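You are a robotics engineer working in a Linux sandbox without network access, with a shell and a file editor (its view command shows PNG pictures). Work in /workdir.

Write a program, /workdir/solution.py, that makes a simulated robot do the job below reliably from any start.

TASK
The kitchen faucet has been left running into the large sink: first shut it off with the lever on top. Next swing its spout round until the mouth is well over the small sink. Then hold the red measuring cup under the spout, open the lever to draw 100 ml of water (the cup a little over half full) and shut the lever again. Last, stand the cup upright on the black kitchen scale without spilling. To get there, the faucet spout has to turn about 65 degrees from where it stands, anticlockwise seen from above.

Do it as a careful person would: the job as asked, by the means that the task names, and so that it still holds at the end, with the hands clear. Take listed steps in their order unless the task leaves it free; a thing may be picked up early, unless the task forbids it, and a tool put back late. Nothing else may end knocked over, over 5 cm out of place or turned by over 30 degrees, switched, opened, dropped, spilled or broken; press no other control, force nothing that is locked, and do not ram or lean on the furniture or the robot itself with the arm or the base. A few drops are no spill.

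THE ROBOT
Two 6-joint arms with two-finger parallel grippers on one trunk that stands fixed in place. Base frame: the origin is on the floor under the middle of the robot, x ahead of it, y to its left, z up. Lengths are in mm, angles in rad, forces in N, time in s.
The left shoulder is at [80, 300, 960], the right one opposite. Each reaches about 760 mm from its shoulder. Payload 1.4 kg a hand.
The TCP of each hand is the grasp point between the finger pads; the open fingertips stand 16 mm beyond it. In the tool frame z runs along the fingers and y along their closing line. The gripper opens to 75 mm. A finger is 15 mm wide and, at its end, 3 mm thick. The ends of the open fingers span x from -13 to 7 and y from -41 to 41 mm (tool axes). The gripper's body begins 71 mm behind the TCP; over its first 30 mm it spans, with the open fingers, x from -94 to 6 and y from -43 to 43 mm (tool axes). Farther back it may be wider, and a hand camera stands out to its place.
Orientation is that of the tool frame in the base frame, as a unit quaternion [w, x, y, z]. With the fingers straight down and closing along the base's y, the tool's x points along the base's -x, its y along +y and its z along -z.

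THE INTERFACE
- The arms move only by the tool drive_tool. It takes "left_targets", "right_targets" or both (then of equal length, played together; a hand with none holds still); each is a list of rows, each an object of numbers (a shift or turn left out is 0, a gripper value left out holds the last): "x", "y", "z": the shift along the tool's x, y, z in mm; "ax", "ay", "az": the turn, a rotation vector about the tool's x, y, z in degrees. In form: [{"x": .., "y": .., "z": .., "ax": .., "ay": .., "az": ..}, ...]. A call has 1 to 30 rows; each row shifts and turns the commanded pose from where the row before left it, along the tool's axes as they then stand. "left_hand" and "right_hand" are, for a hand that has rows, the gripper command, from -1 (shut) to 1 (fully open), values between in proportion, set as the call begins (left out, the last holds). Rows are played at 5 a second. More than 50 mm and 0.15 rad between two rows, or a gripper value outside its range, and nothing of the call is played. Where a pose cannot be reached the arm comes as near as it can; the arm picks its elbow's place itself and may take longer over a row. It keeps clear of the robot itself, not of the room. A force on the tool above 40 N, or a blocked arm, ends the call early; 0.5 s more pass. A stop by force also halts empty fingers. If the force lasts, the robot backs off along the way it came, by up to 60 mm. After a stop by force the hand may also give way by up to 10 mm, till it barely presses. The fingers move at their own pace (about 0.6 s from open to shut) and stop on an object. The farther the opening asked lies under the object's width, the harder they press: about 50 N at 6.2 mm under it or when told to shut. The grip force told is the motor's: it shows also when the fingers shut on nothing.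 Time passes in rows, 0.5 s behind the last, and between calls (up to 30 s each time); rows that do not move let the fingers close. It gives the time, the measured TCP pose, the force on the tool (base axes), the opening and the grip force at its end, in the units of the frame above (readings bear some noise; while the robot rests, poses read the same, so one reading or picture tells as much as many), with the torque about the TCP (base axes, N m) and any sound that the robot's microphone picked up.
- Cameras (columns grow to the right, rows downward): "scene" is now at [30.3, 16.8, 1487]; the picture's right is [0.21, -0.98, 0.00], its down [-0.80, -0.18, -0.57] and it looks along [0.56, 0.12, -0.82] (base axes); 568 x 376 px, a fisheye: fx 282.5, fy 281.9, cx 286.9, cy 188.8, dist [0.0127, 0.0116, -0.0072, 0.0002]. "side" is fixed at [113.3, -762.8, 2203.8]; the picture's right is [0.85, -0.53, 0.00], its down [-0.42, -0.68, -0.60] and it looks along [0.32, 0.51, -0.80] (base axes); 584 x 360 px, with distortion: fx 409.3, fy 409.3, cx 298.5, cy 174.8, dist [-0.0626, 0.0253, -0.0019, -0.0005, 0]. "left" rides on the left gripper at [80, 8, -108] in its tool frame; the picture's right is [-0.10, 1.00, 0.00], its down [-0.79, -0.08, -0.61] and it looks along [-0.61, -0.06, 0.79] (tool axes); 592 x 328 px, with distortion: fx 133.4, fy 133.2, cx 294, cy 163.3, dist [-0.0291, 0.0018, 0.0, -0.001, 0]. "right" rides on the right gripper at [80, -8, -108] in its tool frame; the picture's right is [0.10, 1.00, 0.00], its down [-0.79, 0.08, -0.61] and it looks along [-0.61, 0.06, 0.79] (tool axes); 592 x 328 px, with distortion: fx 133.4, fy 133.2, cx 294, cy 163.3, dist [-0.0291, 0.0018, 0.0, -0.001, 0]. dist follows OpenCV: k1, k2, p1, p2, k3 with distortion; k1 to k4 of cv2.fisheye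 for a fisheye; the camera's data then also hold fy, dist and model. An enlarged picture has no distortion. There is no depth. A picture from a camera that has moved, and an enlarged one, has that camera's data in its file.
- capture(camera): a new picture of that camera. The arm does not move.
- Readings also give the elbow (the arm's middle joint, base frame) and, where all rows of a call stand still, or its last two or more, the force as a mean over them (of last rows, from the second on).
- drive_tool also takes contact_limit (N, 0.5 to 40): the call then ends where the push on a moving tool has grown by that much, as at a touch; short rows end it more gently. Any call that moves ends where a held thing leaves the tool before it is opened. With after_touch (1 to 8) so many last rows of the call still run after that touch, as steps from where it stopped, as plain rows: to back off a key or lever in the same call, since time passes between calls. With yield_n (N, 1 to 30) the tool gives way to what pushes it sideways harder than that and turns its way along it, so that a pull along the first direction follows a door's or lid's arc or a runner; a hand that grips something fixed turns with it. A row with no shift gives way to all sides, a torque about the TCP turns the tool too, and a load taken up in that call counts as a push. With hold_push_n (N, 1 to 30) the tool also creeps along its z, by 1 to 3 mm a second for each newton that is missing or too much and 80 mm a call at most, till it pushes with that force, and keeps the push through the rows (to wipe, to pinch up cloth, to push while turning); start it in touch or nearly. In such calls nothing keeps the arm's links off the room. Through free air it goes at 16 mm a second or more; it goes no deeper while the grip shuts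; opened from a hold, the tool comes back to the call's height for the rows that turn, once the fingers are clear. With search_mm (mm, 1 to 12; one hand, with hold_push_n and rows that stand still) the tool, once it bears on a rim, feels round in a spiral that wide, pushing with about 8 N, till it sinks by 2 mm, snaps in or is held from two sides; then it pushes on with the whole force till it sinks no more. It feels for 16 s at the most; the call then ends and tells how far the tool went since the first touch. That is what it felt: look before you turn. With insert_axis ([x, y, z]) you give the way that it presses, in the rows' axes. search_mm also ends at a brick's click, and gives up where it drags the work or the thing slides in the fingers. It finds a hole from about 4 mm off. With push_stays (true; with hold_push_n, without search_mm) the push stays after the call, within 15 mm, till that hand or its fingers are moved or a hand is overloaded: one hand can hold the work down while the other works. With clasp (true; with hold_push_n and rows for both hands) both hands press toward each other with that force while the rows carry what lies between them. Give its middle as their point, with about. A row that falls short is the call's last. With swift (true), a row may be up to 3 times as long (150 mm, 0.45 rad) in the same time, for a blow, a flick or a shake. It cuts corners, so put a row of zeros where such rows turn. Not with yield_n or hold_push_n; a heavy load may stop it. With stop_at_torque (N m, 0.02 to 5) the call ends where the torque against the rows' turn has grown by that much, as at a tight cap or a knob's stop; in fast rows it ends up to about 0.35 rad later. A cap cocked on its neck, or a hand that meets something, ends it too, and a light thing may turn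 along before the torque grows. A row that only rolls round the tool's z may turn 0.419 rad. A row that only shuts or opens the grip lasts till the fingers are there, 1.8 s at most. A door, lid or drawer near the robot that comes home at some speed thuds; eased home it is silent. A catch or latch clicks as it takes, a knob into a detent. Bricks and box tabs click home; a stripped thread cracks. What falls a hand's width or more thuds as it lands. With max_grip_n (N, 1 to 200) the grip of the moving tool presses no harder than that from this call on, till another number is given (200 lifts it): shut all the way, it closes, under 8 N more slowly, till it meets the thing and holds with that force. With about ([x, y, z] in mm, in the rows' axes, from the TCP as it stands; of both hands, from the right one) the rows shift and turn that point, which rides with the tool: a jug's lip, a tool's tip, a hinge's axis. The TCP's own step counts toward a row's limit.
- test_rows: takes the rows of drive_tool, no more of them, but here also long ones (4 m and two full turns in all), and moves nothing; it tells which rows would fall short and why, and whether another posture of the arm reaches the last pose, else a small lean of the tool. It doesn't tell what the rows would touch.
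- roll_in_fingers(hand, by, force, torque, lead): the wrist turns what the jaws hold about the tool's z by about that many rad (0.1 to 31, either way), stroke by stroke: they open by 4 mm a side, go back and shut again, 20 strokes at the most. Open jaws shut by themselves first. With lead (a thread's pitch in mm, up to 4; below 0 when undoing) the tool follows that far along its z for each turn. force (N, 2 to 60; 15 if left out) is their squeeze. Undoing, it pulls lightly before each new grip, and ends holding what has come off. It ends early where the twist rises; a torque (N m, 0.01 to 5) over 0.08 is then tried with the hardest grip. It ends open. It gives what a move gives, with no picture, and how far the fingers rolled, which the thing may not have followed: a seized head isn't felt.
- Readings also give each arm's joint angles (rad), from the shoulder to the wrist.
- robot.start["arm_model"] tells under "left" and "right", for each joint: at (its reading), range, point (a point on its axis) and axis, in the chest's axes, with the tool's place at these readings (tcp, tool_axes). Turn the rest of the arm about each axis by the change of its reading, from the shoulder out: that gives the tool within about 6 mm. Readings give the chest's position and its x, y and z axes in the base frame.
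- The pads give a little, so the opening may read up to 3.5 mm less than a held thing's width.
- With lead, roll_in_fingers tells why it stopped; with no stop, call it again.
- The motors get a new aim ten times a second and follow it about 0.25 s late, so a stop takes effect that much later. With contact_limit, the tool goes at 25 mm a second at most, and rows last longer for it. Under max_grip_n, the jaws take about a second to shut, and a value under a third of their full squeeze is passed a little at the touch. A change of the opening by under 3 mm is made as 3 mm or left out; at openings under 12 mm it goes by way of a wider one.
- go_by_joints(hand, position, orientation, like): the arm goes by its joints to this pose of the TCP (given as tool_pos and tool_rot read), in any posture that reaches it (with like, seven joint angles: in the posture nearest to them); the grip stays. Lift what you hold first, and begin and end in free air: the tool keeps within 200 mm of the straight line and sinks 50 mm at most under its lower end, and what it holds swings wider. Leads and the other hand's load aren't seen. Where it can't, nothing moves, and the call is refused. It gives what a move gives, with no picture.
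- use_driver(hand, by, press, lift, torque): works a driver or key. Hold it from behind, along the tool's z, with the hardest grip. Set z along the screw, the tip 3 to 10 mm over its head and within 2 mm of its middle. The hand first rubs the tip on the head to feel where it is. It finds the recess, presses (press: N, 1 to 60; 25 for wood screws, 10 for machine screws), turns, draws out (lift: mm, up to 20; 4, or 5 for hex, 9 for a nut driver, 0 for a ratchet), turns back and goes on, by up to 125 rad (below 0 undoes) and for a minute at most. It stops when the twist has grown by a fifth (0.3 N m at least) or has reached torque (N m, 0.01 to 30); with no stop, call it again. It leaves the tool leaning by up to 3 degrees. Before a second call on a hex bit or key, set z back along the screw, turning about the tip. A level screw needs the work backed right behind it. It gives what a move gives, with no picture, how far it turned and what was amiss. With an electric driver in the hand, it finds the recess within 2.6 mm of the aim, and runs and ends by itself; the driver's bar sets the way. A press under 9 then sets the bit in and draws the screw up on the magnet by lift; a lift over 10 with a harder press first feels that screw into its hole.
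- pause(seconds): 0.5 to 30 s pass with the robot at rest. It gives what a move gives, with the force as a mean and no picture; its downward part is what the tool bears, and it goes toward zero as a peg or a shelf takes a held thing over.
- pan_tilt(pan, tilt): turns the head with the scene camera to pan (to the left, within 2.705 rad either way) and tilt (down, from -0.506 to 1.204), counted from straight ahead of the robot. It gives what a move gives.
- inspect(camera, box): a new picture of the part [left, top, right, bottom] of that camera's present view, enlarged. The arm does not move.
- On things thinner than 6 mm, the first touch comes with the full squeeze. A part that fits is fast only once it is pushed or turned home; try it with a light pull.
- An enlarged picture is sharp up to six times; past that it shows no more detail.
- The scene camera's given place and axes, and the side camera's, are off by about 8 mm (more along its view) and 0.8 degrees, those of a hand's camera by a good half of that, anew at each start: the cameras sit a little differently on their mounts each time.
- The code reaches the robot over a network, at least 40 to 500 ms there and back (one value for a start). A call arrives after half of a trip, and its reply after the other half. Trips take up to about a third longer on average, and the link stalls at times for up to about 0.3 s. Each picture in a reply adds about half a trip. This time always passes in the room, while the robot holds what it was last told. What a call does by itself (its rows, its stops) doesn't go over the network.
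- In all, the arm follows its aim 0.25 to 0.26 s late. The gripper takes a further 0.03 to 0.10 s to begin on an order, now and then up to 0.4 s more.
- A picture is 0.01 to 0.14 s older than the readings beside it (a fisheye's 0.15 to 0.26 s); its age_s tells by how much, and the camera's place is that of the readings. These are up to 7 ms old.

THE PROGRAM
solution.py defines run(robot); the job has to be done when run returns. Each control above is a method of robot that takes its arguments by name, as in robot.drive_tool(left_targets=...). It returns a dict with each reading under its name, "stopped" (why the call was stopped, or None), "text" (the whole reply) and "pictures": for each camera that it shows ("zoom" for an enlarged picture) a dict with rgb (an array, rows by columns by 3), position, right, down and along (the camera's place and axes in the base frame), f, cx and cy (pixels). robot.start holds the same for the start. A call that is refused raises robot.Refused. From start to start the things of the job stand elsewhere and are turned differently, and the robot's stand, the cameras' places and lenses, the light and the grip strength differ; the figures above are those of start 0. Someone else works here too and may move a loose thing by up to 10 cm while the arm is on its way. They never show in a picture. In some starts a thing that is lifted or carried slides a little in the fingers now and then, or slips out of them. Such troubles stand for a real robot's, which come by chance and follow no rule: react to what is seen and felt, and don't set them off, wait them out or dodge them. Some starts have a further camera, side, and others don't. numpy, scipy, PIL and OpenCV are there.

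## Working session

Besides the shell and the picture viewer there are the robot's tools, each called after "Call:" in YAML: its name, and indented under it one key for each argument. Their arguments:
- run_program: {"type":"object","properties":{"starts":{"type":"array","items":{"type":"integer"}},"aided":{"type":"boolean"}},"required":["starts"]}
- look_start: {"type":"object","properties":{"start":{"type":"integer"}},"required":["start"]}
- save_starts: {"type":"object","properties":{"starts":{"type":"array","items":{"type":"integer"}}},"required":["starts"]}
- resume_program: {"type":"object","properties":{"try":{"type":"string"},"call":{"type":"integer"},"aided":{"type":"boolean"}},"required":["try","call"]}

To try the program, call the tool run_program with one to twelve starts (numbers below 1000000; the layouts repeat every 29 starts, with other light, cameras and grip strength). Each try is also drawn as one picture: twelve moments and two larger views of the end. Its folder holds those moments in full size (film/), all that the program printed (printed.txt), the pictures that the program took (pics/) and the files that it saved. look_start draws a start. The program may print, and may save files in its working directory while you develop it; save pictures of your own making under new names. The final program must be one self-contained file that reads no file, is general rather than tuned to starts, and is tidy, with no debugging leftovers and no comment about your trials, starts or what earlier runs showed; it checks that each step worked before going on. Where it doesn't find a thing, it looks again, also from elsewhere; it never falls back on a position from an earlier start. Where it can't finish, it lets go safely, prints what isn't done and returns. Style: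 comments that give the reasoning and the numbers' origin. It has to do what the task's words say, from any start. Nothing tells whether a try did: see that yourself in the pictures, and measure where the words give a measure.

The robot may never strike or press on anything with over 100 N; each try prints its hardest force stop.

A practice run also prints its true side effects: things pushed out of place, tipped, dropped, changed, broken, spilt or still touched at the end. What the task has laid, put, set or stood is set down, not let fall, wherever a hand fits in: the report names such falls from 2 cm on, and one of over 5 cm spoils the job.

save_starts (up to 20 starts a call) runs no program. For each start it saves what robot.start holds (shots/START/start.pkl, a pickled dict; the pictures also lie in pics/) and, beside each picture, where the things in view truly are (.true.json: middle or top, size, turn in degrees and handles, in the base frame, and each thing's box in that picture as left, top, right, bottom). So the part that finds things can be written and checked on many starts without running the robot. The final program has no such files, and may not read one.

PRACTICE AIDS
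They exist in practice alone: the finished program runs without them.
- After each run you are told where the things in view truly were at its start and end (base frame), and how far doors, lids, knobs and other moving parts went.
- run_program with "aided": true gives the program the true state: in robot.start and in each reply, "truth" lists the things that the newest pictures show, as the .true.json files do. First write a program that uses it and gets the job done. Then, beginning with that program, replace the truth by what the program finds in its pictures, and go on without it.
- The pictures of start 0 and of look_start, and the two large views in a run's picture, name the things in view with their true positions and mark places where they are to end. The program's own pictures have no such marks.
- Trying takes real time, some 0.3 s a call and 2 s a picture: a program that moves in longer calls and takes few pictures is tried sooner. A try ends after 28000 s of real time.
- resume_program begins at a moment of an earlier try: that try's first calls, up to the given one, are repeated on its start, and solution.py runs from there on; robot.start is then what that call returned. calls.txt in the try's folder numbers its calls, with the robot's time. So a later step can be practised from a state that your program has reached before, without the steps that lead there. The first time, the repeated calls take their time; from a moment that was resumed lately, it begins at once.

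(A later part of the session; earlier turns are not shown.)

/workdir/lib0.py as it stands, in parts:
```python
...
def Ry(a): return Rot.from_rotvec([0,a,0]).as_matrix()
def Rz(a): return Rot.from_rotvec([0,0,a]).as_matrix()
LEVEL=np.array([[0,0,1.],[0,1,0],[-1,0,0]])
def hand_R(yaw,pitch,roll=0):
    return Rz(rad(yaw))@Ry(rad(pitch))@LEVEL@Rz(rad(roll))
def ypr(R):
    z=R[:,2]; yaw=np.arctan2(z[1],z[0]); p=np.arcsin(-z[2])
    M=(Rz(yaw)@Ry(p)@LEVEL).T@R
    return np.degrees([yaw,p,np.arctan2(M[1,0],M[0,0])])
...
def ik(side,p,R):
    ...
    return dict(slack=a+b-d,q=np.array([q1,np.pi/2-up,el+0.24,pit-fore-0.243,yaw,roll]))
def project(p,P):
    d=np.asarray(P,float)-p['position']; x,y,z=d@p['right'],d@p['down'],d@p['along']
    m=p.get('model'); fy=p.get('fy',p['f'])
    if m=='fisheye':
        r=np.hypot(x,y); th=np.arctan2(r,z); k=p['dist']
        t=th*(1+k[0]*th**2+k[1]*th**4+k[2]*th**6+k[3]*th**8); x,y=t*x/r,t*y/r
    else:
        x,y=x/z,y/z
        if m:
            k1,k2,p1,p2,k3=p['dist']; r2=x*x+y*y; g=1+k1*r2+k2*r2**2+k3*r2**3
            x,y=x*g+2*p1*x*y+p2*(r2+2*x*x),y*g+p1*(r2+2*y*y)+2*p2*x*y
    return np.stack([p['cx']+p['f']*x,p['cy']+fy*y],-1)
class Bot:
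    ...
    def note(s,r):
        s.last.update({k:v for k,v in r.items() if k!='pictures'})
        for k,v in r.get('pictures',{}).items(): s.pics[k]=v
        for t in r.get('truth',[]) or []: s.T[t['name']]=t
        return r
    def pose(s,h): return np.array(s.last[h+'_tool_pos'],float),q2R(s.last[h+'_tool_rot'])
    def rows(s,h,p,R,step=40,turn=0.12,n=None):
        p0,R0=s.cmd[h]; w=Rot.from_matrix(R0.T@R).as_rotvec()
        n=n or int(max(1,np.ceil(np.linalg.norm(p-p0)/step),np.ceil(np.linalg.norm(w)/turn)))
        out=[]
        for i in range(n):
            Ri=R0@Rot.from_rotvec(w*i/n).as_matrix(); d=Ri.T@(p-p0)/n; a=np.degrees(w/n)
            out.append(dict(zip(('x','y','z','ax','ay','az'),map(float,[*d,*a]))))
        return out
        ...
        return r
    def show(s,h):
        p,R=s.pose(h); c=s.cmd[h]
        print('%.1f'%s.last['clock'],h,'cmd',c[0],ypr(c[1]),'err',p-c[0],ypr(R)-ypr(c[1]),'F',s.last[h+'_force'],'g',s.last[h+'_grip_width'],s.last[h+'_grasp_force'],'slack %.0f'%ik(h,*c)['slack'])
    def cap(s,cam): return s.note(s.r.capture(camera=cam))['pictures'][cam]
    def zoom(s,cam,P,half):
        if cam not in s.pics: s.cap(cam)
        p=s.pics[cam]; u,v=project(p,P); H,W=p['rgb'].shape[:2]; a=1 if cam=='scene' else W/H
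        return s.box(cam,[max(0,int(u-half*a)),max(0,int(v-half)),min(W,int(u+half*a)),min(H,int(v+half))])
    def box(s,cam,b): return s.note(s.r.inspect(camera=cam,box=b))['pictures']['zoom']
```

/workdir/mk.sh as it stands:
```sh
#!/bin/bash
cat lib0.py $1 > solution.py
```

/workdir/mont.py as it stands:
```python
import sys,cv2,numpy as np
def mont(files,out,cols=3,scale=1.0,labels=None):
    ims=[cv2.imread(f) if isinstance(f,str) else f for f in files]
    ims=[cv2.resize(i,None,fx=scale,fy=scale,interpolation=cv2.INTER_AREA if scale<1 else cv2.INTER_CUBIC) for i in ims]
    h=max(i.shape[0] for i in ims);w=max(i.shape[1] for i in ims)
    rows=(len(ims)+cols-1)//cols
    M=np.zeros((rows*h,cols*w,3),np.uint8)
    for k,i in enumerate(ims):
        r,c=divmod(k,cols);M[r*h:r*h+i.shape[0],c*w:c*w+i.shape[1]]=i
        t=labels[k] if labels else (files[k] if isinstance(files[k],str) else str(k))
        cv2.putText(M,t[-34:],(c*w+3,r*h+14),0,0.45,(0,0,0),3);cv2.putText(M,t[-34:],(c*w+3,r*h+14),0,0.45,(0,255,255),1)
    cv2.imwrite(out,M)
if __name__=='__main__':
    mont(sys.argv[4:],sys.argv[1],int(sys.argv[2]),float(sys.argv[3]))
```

```bash
cd /workdir; python3 - <<'E'
s=open('lib0.py').read()
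s=s.replace("def project(p,P):","""def fk(side,q):
    y0=300 if side=='left' else -300
    up=np.pi/2-q[1]; fore=q[2]-0.24-up; pit=q[3]+fore+0.243
    r=20+264*np.cos(up)+252.2*np.cos(fore)+73.8*np.cos(pit); h=264*np.sin(up)-252.2*np.sin(fore)-73.8*np.sin(pit)
    R=Rz(q[0])@Ry(pit)@Rz(q[4])@LEVEL@Rz(q[5])
    return np.array([60+r*np.cos(q[0]),y0+r*np.sin(q[0]),960+h])+166.6*R[:,2]+43.4*R[:,0],R
def project(p,P):""")
a=s.index("    def rows(s"); b=s.index("    def show(s")
s=s[:a]+'''    def path(s,h,p,R,step,turn,n,joint):
        p0,R0=s.cmd[h]; w=Rot.from_matrix(R0.T@R).as_rotvec()
        if joint:
            q0,q1=ik(h,p0,R0)['q'],ik(h,p,R)['q']; n=1
            while True:
                P=[(p0,R0)]+[fk(h,q0+(q1-q0)*i/n) for i in range(1,n)]+[(p,R)]
                if all(np.linalg.norm(a[0]-b[0])<=step and Rot.from_matrix(a[1].T@b[1]).magnitude()<=turn for a,b in zip(P,P[1:])): return P[1:]
                n+=1
        n=n or int(max(1,np.ceil(np.linalg.norm(p-p0)/step),np.ceil(np.linalg.norm(w)/turn)))
        return [(p0+(p-p0)*i/n,R0@Rot.from_rotvec(w*i/n).as_matrix()) for i in range(1,n+1)]
    def play(s,h,P,grip=None,**kw):
        if grip is not None: kw[h+'_hand']=grip
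        for i in range(0,len(P),30):
            Q=[s.cmd[h]]+P[i:i+30]
            rows=[dict(zip(('x','y','z','ax','ay','az'),map(float,[*(a[1].T@(b[0]-a[0])),*Rot.from_matrix(a[1].T@b[1]).as_rotvec(degrees=True)]))) for a,b in zip(Q,Q[1:])]
            r=s.note(s.r.drive_tool(**{h+'_targets':rows},**kw)); s.cmd[h]=Q[-1]
            short=[k+str(r[k]) for k in r if 'out of reach' in k]
            if r['stopped'] or short:
                print('STOP',r['stopped'],short); s.show(h); s.cmd[h]=s.pose(h); return r
        s.show(h)
        return r
    def move(s,h,p,R=None,step=40,turn=0.12,n=None,hold=0,joint=False,**kw):
        p=np.array(p,float); R=s.cmd[h][1] if R is None else R
        P=s.path(h,p,R,step,turn,n,joint)
        return s.play(h,P+[P[-1]]*hold,**kw)
    def go(s,h,p,R=None,**kw): return s.move(h,p,R,joint=True,**kw)
'''+s[b:]
open('lib0.py','w').write(s)
E
cat > e1.py <<'E'
def run(robot):
    b=Bot(robot); P=np.array(b.T['faucet spout']['pivot'])
    b.note(robot.pan_tilt(pan=0.1,tilt=0.7))
    b.go('left',[400,300,1150],hand_R(0,45))
    b.go('right',[400,-400,1150],hand_R(0,45))
    b.move('left',[450,280,1150],hand_R(0,45))
    b.cap('left'); b.cap('scene')
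    b.move('left',P+[-260,0,260],hand_R(0,25))
    b.cap('left'); b.zoom('left',P+[-60,0,130],70)
    b.move('left',P+[-170,0,260],hand_R(0,0,90))
    print(ik('left',*b.pose('left')),b.last['left_joint angles'])
    b.cap('left'); b.zoom('left',P+[-20,0,180],45)
    b.move('left',P+[-100,0,220],hand_R(0,-8,90))
    b.cap('left'); b.zoom('left',P+[-20,0,180],55)
    b.cap('scene'); b.zoom('scene',P+[-60,0,180],45)
    b.zoom('side',P+[-100,0,180],45)
    b.move('left',P+[-200,0,280],hand_R(0,0,90))
    b.move('left',[450,350,1200],hand_R(0,20,0))
    b.move('right',[500,-100,1130],hand_R(35,30))
    b.move('right',[600,0,1050],hand_R(35,25))
    print(ik('right',*b.pose('right')),b.last['right_joint angles'])
    b.cap('right'); b.zoom('right',P+[-90,30,140],55);b.zoom('right',P+[-20,0,180],28)
    b.zoom('side',[520,-60,1020],45)
    b.cap('scene')
E
./mk.sh e1.py; python3 -c "
from lib0 import *
for h in('left','right'):
  p,R=np.array([500,100.,1100]),hand_R(20,30,40); k=ik(h,p,R); print(k,fk(h,k['q'])[0],ypr(fk(h,k['q'])[1]))"
```

```text
{'slack': np.float64(45.02383972421268), 'q': array([-0.7,  0.4,  1.1,  0.9,  0.8, -0. ])} [ 500.  100. 1100.] [20. 30. 40.]
{'slack': np.float64(33.74110578115824), 'q': array([ 0.8,  0.6,  1. ,  0.6, -0.4,  0.9])} [ 500.  100. 1100.] [20. 30. 40.]
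```

Call:
run_program:
  starts: [1]
  aided: true

```text
start 1: the program ran to its end; ended at 25 s after 27 calls; force stops 0; side effects: none; picture: runs/005_start1/film.png
truly, at the start (base frame, mm): faucet lever middle [789.0, 250.0, 1071.0], turned to 20.0 degrees (shut 0.0, open 32.0); faucet spout middle [693.0, 291.0, 1029.0], turned to -22.0 degrees (shut -22.0, open 62.0); measuring cup middle [492.0, -209.0, 949.0], turned -138.0 degrees; kitchen scale pan top [568.0, -429.0, 928.0], turned -90.0 degrees; kitchen scale tare button middle [464.0, -484.0, 929.0], slid to -0.0 (shut 0.0, open 2.0); kitchen scale middle [550.0, -429.0, 919.0], turned -90.0 degrees; lime peel middle [435.0, -817.0, 923.0], turned 15.0 degrees; dessert plate middle [435.0, -850.0, 920.0], turned 0.0 degrees
truly, at the end (base frame, mm): faucet lever middle [789.0, 250.0, 1071.0], turned to 20.0 degrees (shut 0.0, open 32.0); faucet spout middle [693.0, 291.0, 1029.0], turned to -22.0 degrees (shut -22.0, open 62.0); measuring cup middle [492.0, -209.0, 949.0], turned -138.0 degrees; kitchen scale pan top [568.0, -429.0, 928.0], turned -90.0 degrees; sink stopper middle [805.0, -50.0, 924.0], turned 0.0 degrees; measuring cup middle [750.0, -299.0, 949.0], turned 0.0 degrees; kitchen scale middle [550.0, -429.0, 919.0], turned -90.0 degrees
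truly, parts that move: faucet lever turns from 0 (shut) to 32 (open) degrees: 20 at the start, 20 to 20 on the way, 20 at the end; faucet spout turns from -22 (shut) to 62 (open) degrees: -22 at the start, -22 to -22 on the way, -22 at the end; kitchen scale tare button slides from 0 (shut) to 2 (open) mm: -0 at the start, -0 to -0 on the way, -0 at the end
3.6 left cmd [ 400.  300. 1150.] [ 0. 45.  0.] err [-0.2 -0.7 -5.3] [-0.6  1.1 -0.3] F [3.1, -0.7, 2.0] g 75.1 0.1 slack 86
5.9 right cmd [ 400. -400. 1150.] [ 0. 45.  0.] err [-1.5 -1.3 -6.3] [0.2 1.3 0.4] F [3.1, -1.2, 2.2] g 75.1 0.0 slack 75
6.9 left cmd [ 450.  280. 1150.] [ 0. 45.  0.] err [-2.4  2.5 -1.4] [-0.6  0.4 -0.3] F [-5.7, 0.7, -6.7] g 75.1 0.0 slack 62
8.6 left cmd [ 535.  250. 1170.] [ 0. 25.  0.] err [-3.2 -0.7  3.5] [-0.  -0.1 -0.2] F [-4.2, 0.9, -3.0] g 75.1 0.0 slack 80
12.5 left cmd [ 625.  250. 1170.] [-0.  0. 90.] err [-3.3  0.9  6.9] [ 0.1 -0.5 -0.6] F [-0.1, 0.3, 2.0] g 75.1 0.1 slack 137
{'slack': np.float64(136.94482543574406), 'q': array([-0.2,  0.2,  1.7, -0.4,  0.2,  1.6])} [0.232, 0.243, 0.0, 1.731, -0.412, 1.805, -1.564]
14.2 left cmd [ 695.  250. 1130.] [-0. -8. 90.] err [-4.2 -2.   2. ] [ 0.3  0.3 -0.4] F [-9.1, 1.1, 0.4] g 75.1 0.1 slack 107
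16.6 left cmd [ 595.  250. 1190.] [ 0. -0. 90.] err [1.1 1.3 1.4] [-0.3 -0.8 -0.2] F [5.3, -0.8, 1.0] g 75.1 0.1 slack 149
20.0 left cmd [ 450.  350. 1200.] [ 0. 20.  0.] err [ 3.3  0.  -4.7] [0.  0.4 0.2] F [0.0, -1.2, -2.1] g 75.1 0.0 slack 117
22.3 right cmd [ 500. -100. 1130.] [35. 30.  0.] err [-1.6 -2.7 -3.5] [-0.2  0.5  0.2] F [-7.5, -3.2, -5.4] g 75.1 0.0 slack 84
24.1 right cmd [ 600.    0. 1050.] [35. 25. -0.] err [-1.4 -4.1  2.6] [0.2 0.4 0.1] F [2.3, 0.9, 1.6] g 75.1 0.1 slack 55
{'slack': np.float64(54.51491472506842), 'q': array([ 0.5,  0.6,  1.2,  0.3,  0.1, -0.1])} [0.473, 0.586, 0.0, 1.162, 0.271, 1.443, -0.061]
```

```bash
cd /workdir; R=$(ls -d runs/* | tail -1); cat $R/printed.txt; python3 mont.py v/a.png 3 1 $(ls $R/pics/*.png | grep -v 000_)
```

```text
3.6 left cmd [ 400.  300. 1150.] [ 0. 45.  0.] err [-0.2 -0.7 -5.3] [-0.6  1.1 -0.3] F [3.1, -0.7, 2.0] g 75.1 0.1 slack 86
5.9 right cmd [ 400. -400. 1150.] [ 0. 45.  0.] err [-1.5 -1.3 -6.3] [0.2 1.3 0.4] F [3.1, -1.2, 2.2] g 75.1 0.0 slack 75
6.9 left cmd [ 450.  280. 1150.] [ 0. 45.  0.] err [-2.4  2.5 -1.4] [-0.6  0.4 -0.3] F [-5.7, 0.7, -6.7] g 75.1 0.0 slack 62
8.6 left cmd [ 535.  250. 1170.] [ 0. 25.  0.] err [-3.2 -0.7  3.5] [-0.  -0.1 -0.2] F [-4.2, 0.9, -3.0] g 75.1 0.0 slack 80
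12.5 left cmd [ 625.  250. 1170.] [-0.  0. 90.] err [-3.3  0.9  6.9] [ 0.1 -0.5 -0.6] F [-0.1, 0.3, 2.0] g 75.1 0.1 slack 137
{'slack': np.float64(136.94482543574406), 'q': array([-0.2,  0.2,  1.7, -0.4,  0.2,  1.6])} [0.232, 0.243, 0.0, 1.731, -0.412, 1.805, -1.564]
14.2 left cmd [ 695.  250. 1130.] [-0. -8. 90.] err [-4.2 -2.   2. ] [ 0.3  0.3 -0.4] F [-9.1, 1.1, 0.4] g 75.1 0.1 slack 107
16.6 left cmd [ 595.  250. 1190.] [ 0. -0. 90.] err [1.1 1.3 1.4] [-0.3 -0.8 -0.2] F [5.3, -0.8, 1.0] g 75.1 0.1 slack 149
20.0 left cmd [ 450.  350. 1200.] [ 0. 20.  0.] err [ 3.3  0.  -4.7] [0.  0.4 0.2] F [0.0, -1.2, -2.1] g 75.1 0.0 slack 117
22.3 right cmd [ 500. -100. 1130.] [35. 30.  0.] err [-1.6 -2.7 -3.5] [-0.2  0.5  0.2] F [-7.5, -3.2, -5.4] g 75.1 0.0 slack 84
24.1 right cmd [ 600.    0. 1050.] [35. 25. -0.] err [-1.4 -4.1  2.6] [0.2 0.4 0.1] F [2.3, 0.9, 1.6] g 75.1 0.1 slack 55
{'slack': np.float64(54.51491472506842), 'q': array([ 0.5,  0.6,  1.2,  0.3,  0.1, -0.1])} [0.473, 0.586, 0.0, 1.162, 0.271, 1.443, -0.061]
```

View /workdir/v/a.png

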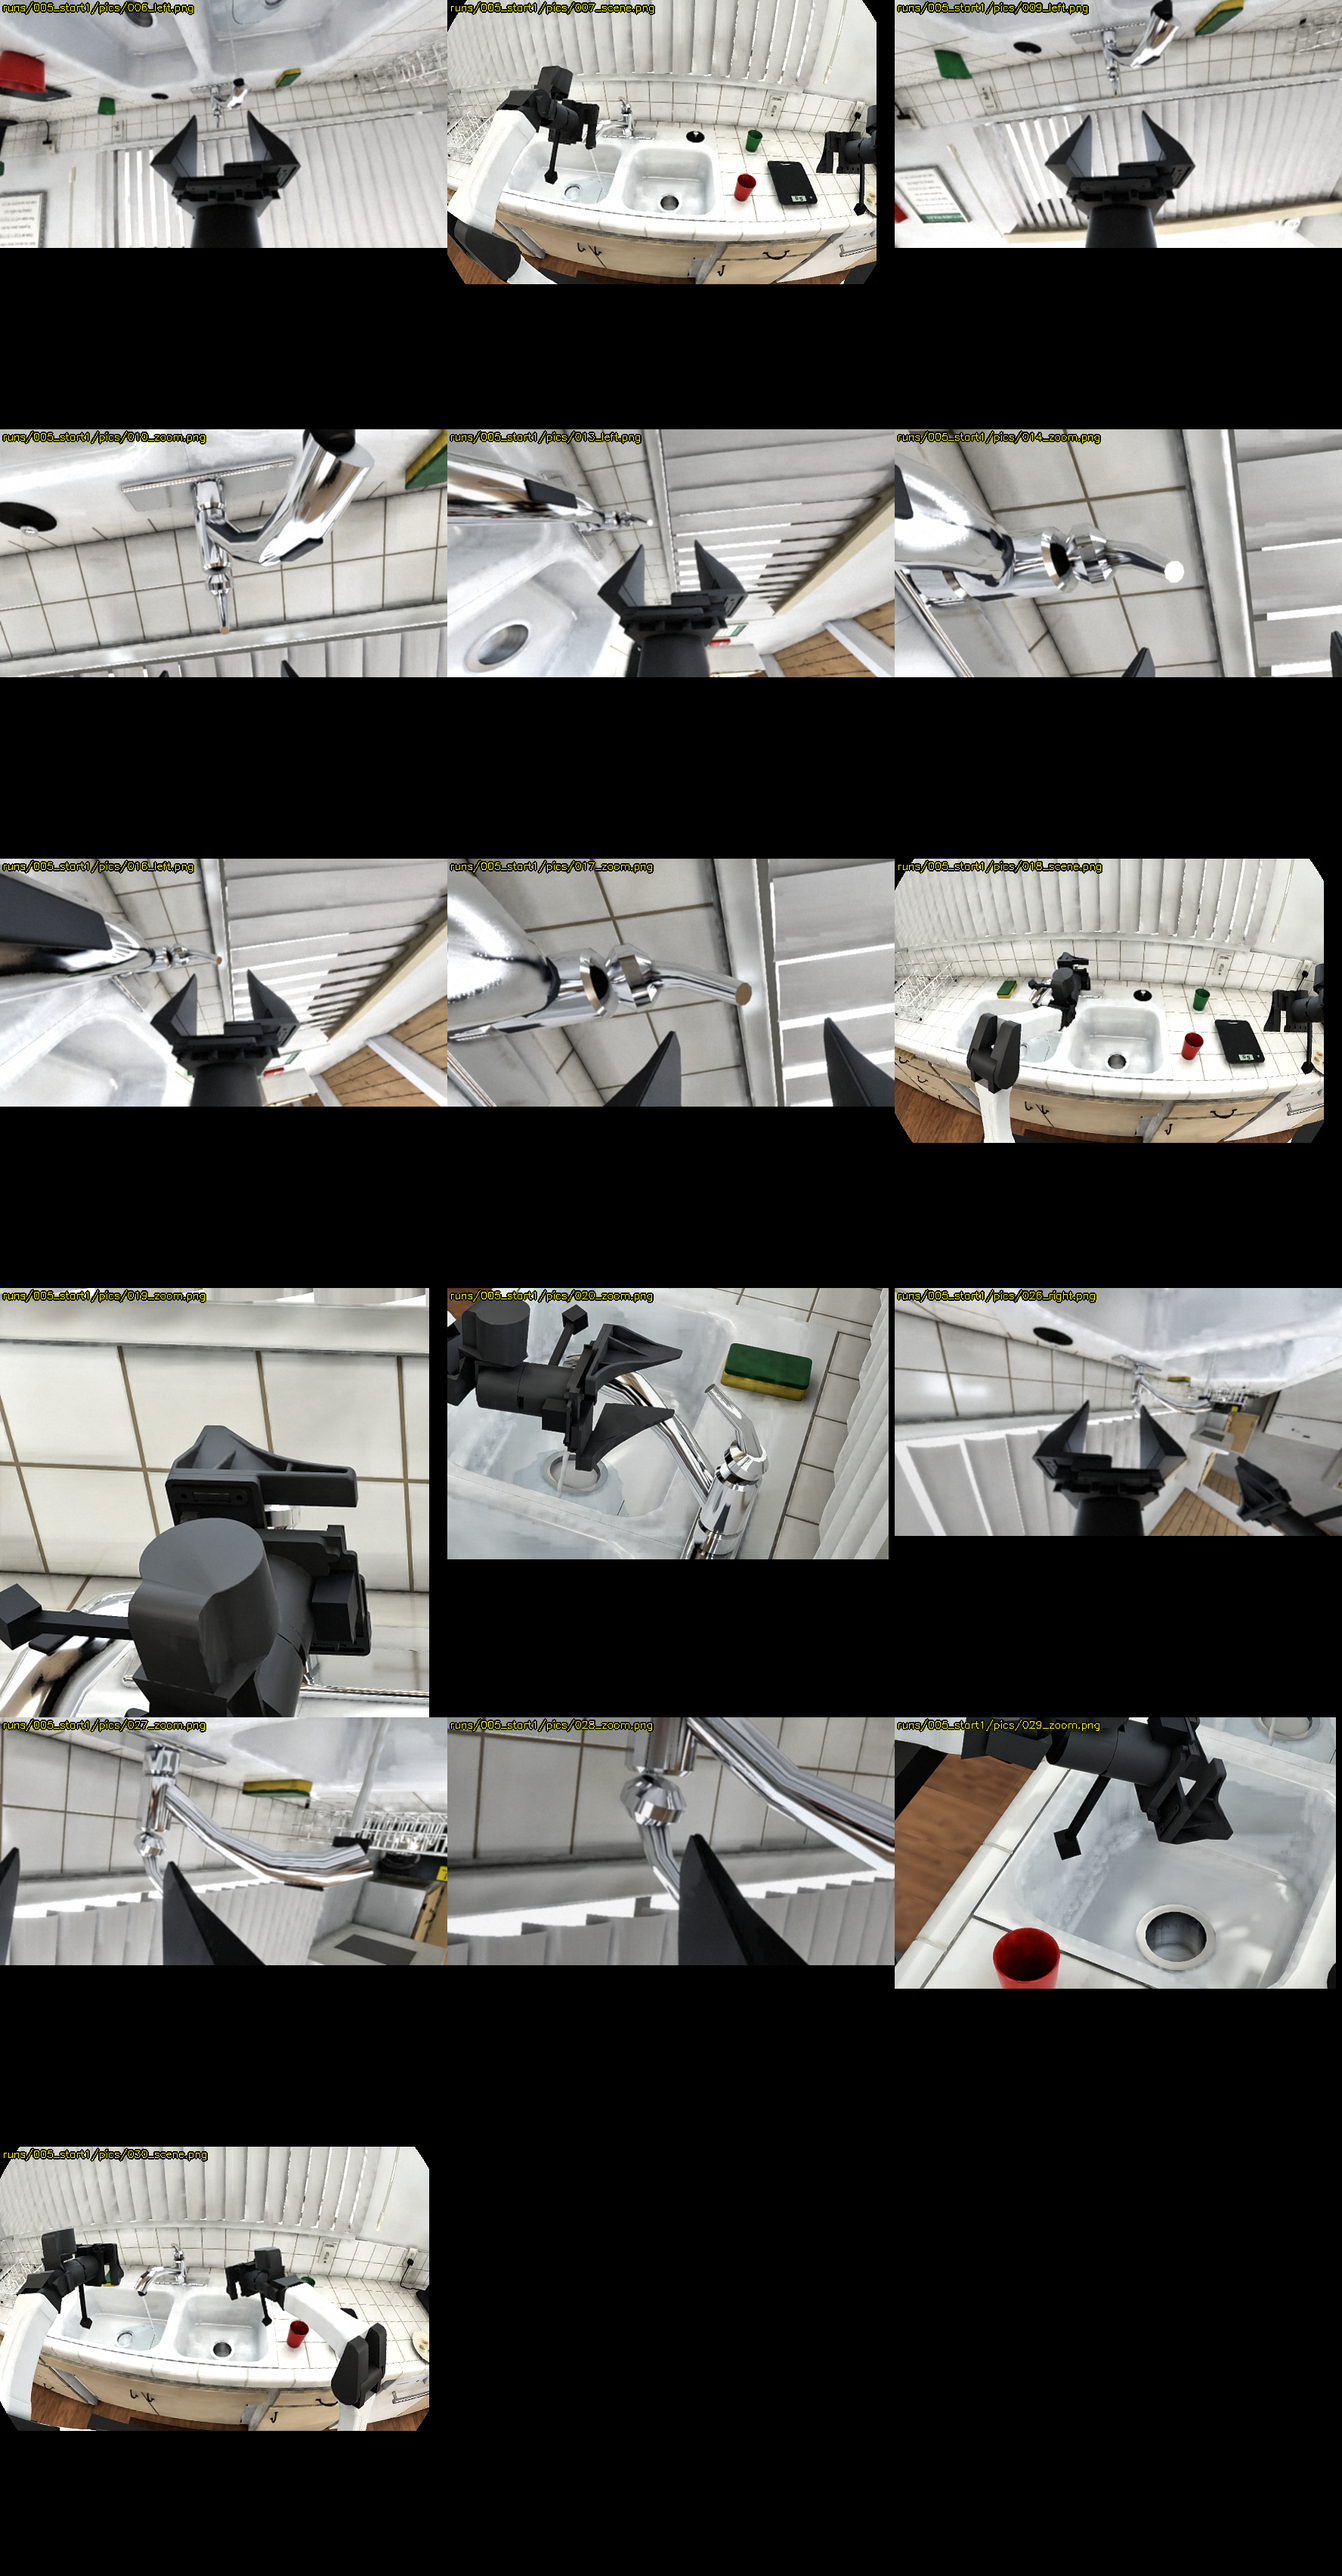

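```bash
cd /workdir
cat > dev.py <<'E'
from lib0 import *
import json,glob,os
from mont import mont
def load(f):
    f=f.replace('.png',''); d=json.load(open(f+'.json'))
    d={k:(np.array(v,float) if isinstance(v,list) else v) for k,v in d.items()}
    d['rgb']=cv2.imread(f+'.png')[:,:,::-1].copy(); return d
def truth(s):
    T={}
    for f in glob.glob(f'shots/{s%29}/pics/*.true.json'):
        for t in json.load(open(f))['things']:
            if t['name']=='measuring cup' and t['yaw']==0 and s%29!=24: continue
            T[t['name']]=t
    return T
def rect(p,o,ex,ey,w,h,res=1.):
    u,v=np.meshgrid(np.arange(w)*res,np.arange(h)*res)
    P=np.array(o,float)+u[...,None]*np.array(ex,float)+v[...,None]*np.array(ey,float)
    uv=project(p,P).astype(np.float32)
    return cv2.remap(p['rgb'],uv[...,0],uv[...,1],cv2.INTER_LINEAR)
def last(): return sorted(glob.glob('runs/*'))[-1]
E
python3 - <<'E'
from dev import *
A=[];n=[]
acc=0;wt=0
for s in range(40):
    P=np.array(truth(s)['faucet spout']['pivot'])
    for c in('scene','side'):
        p=load(f'shots/{s}/pics/000_{c}')
        A.append(rect(p,P+[150,700,0],[0,-1,0],[-1,0,0],1600,680))
M=np.median(np.array(A),0).astype(np.uint8)
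M=np.clip((M.astype(float)-120)*2.2,0,255).astype(np.uint8)[:,:,::-1].copy()
for y in range(-900,701,100): cv2.putText(M,str(y),(700-y-12,12),0,0.4,(0,0,255)); cv2.line(M,(700-y,14),(700-y,24),(0,0,255))
for x in range(-500,151,50): cv2.putText(M,str(x),(0,150-x+4),0,0.4,(0,0,255)); cv2.line(M,(35,150-x),(45,150-x),(0,0,255))
cv2.imwrite('v/a.png',M)
E
```

```text
(no output)
```

View /workdir/v/a.png

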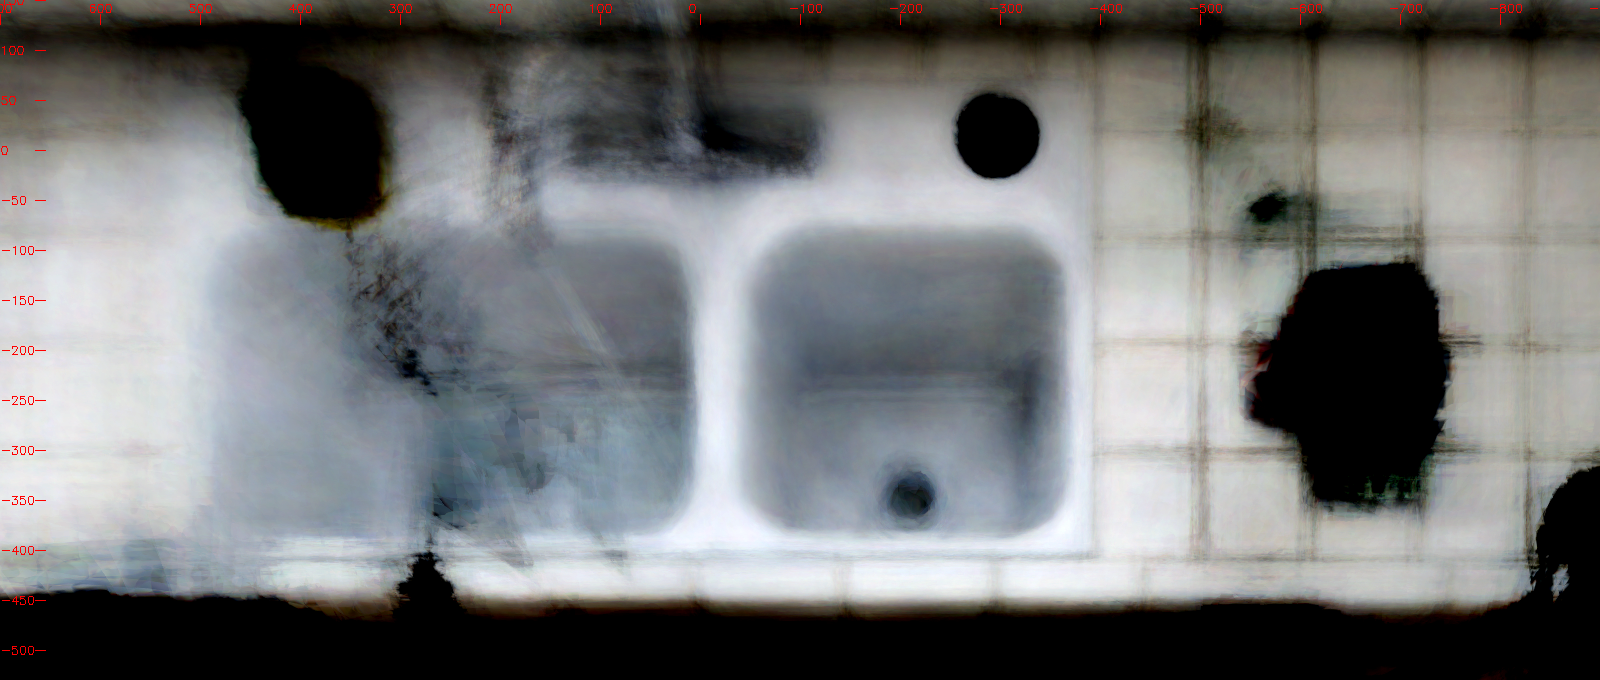

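```bash
cd /workdir; python3 - <<'E'
from dev import *
A=[]
for s in range(40):
    P=np.array(truth(s)['faucet spout']['pivot'])
    for c in('scene','side'):
        p=load(f'shots/{s}/pics/000_{c}')
        A.append(rect(p,P+[116,600,330],[0,-1,0],[0,0,-1],1400,360))
M=np.median(np.array(A),0).astype(np.uint8)
M=np.clip((M.astype(float)-100)*2.2,0,255).astype(np.uint8)[:,:,::-1].copy()
P=np.array([845,250,910.])
M2=rect(load('runs/003_start0/pics/002_scene'),P+[116,600,330],[0,-1,0],[0,0,-1],1400,360)[:,:,::-1].copy()
for m in (M,M2):
  for y in range(-800,601,100): cv2.putText(m,str(y),(600-y-12,12),0,0.4,(0,0,255)); cv2.line(m,(600-y,14),(600-y,24),(0,0,255))
  for x in range(0,330,50): cv2.putText(m,str(x),(0,330-x+4),0,0.4,(0,0,255)); cv2.line(m,(35,330-x),(45,330-x),(0,0,255))
cv2.imwrite('v/a.png',np.vstack([M,M2]))
E
```

```text
(no output)
```

View /workdir/v/a.png

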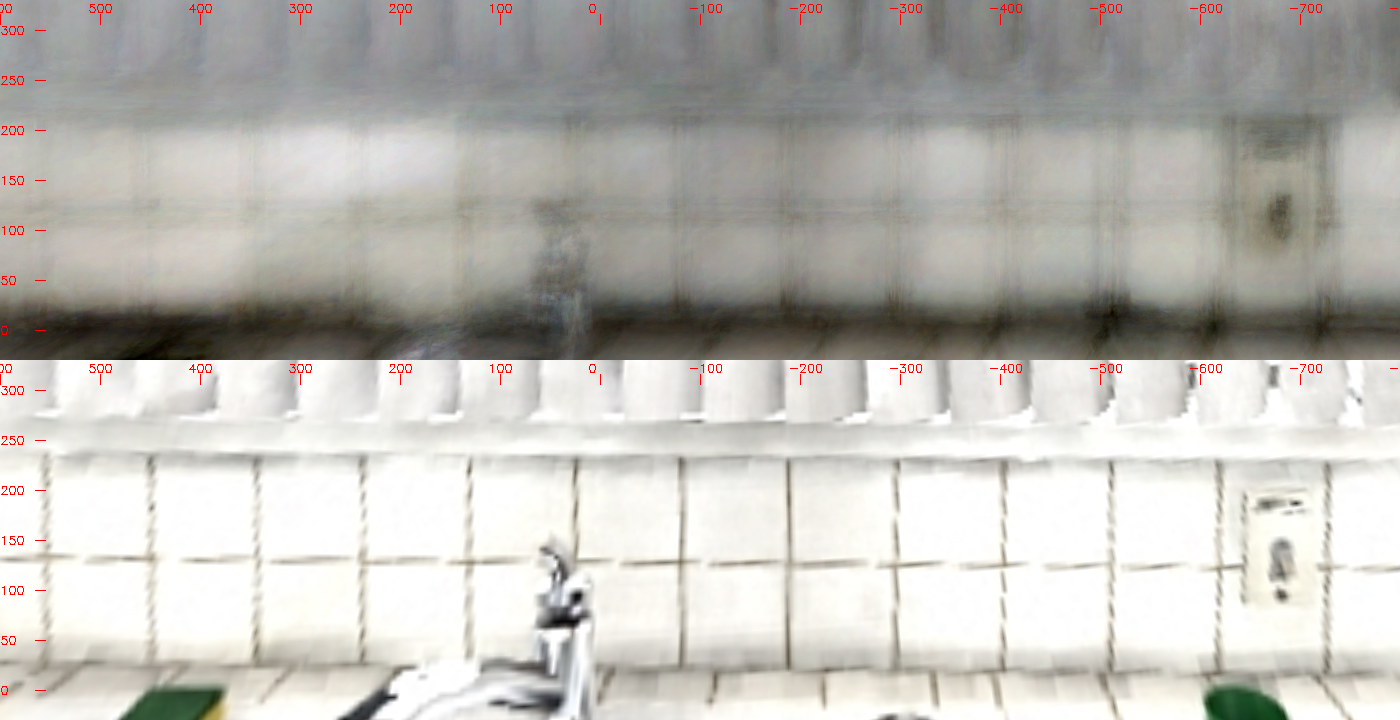

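```bash
cd /workdir
cat >> lib0.py <<'E'
def ready(b):
    for h,y in(('left',1),('right',-1)):
        p,R=b.cmd[h]
        if p[2]<980: b.move(h,[p[0],p[1],990])
        b.go(h,[330,y*460,1180],hand_R(y*30,35))
E
cat > e2.py <<'E'
def run(robot):
    b=Bot(robot); T0=dict(b.T); ready(b)
    P=np.array(b.T['faucet spout']['pivot'])
    b.note(robot.pan_tilt(pan=float(np.arctan2(P[1]-350,P[0])),tilt=0.75))
    b.cap('scene'); b.zoom('scene',P+[-60,20,110],50); b.zoom('scene',P+[-60,-250,0],130); b.zoom('scene',P+[-200,-600,0],80)
    if 'side' in b.pics: b.zoom('side',P+[-60,20,110],35); b.zoom('side',P+[-60,-300,0],110)
    b.go('left',P+[-300,0,270],hand_R(0,10))
    b.cap('left'); b.box('left',[148,0,444,164]); b.zoom('left',P+[-40,0,130],45)
    b.move('left',P+[-150,0,235],hand_R(0,-5,-90))
    b.cap('left'); b.box('left',[148,0,444,164]); b.zoom('left',P+[-20,0,170],45)
    b.move('left',P+[-300,0,270],hand_R(0,10)); b.go('left',[330,460,1180],hand_R(30,35))
    if P[1]<100:
        b.go('right',P+[-150,-250,260],hand_R(50,10))
        b.move('right',P+[-30,-130,220],hand_R(80,10))
        b.cap('right'); b.box('right',[148,0,444,164]); b.zoom('right',P+[-20,0,170],32)
        b.move('right',P+[-130,-80,210],hand_R(68,10))
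        b.cap('right'); b.box('right',[148,0,444,164]); b.zoom('right',P+[-160,65,130],32)
    else:
        b.go('right',P+[-250,-250,230],hand_R(35,10))
        b.cap('right'); b.box('right',[148,0,444,164]); b.zoom('right',P+[-60,30,130],40)
E
./mk.sh e2.py
```

```text
(no output)
```

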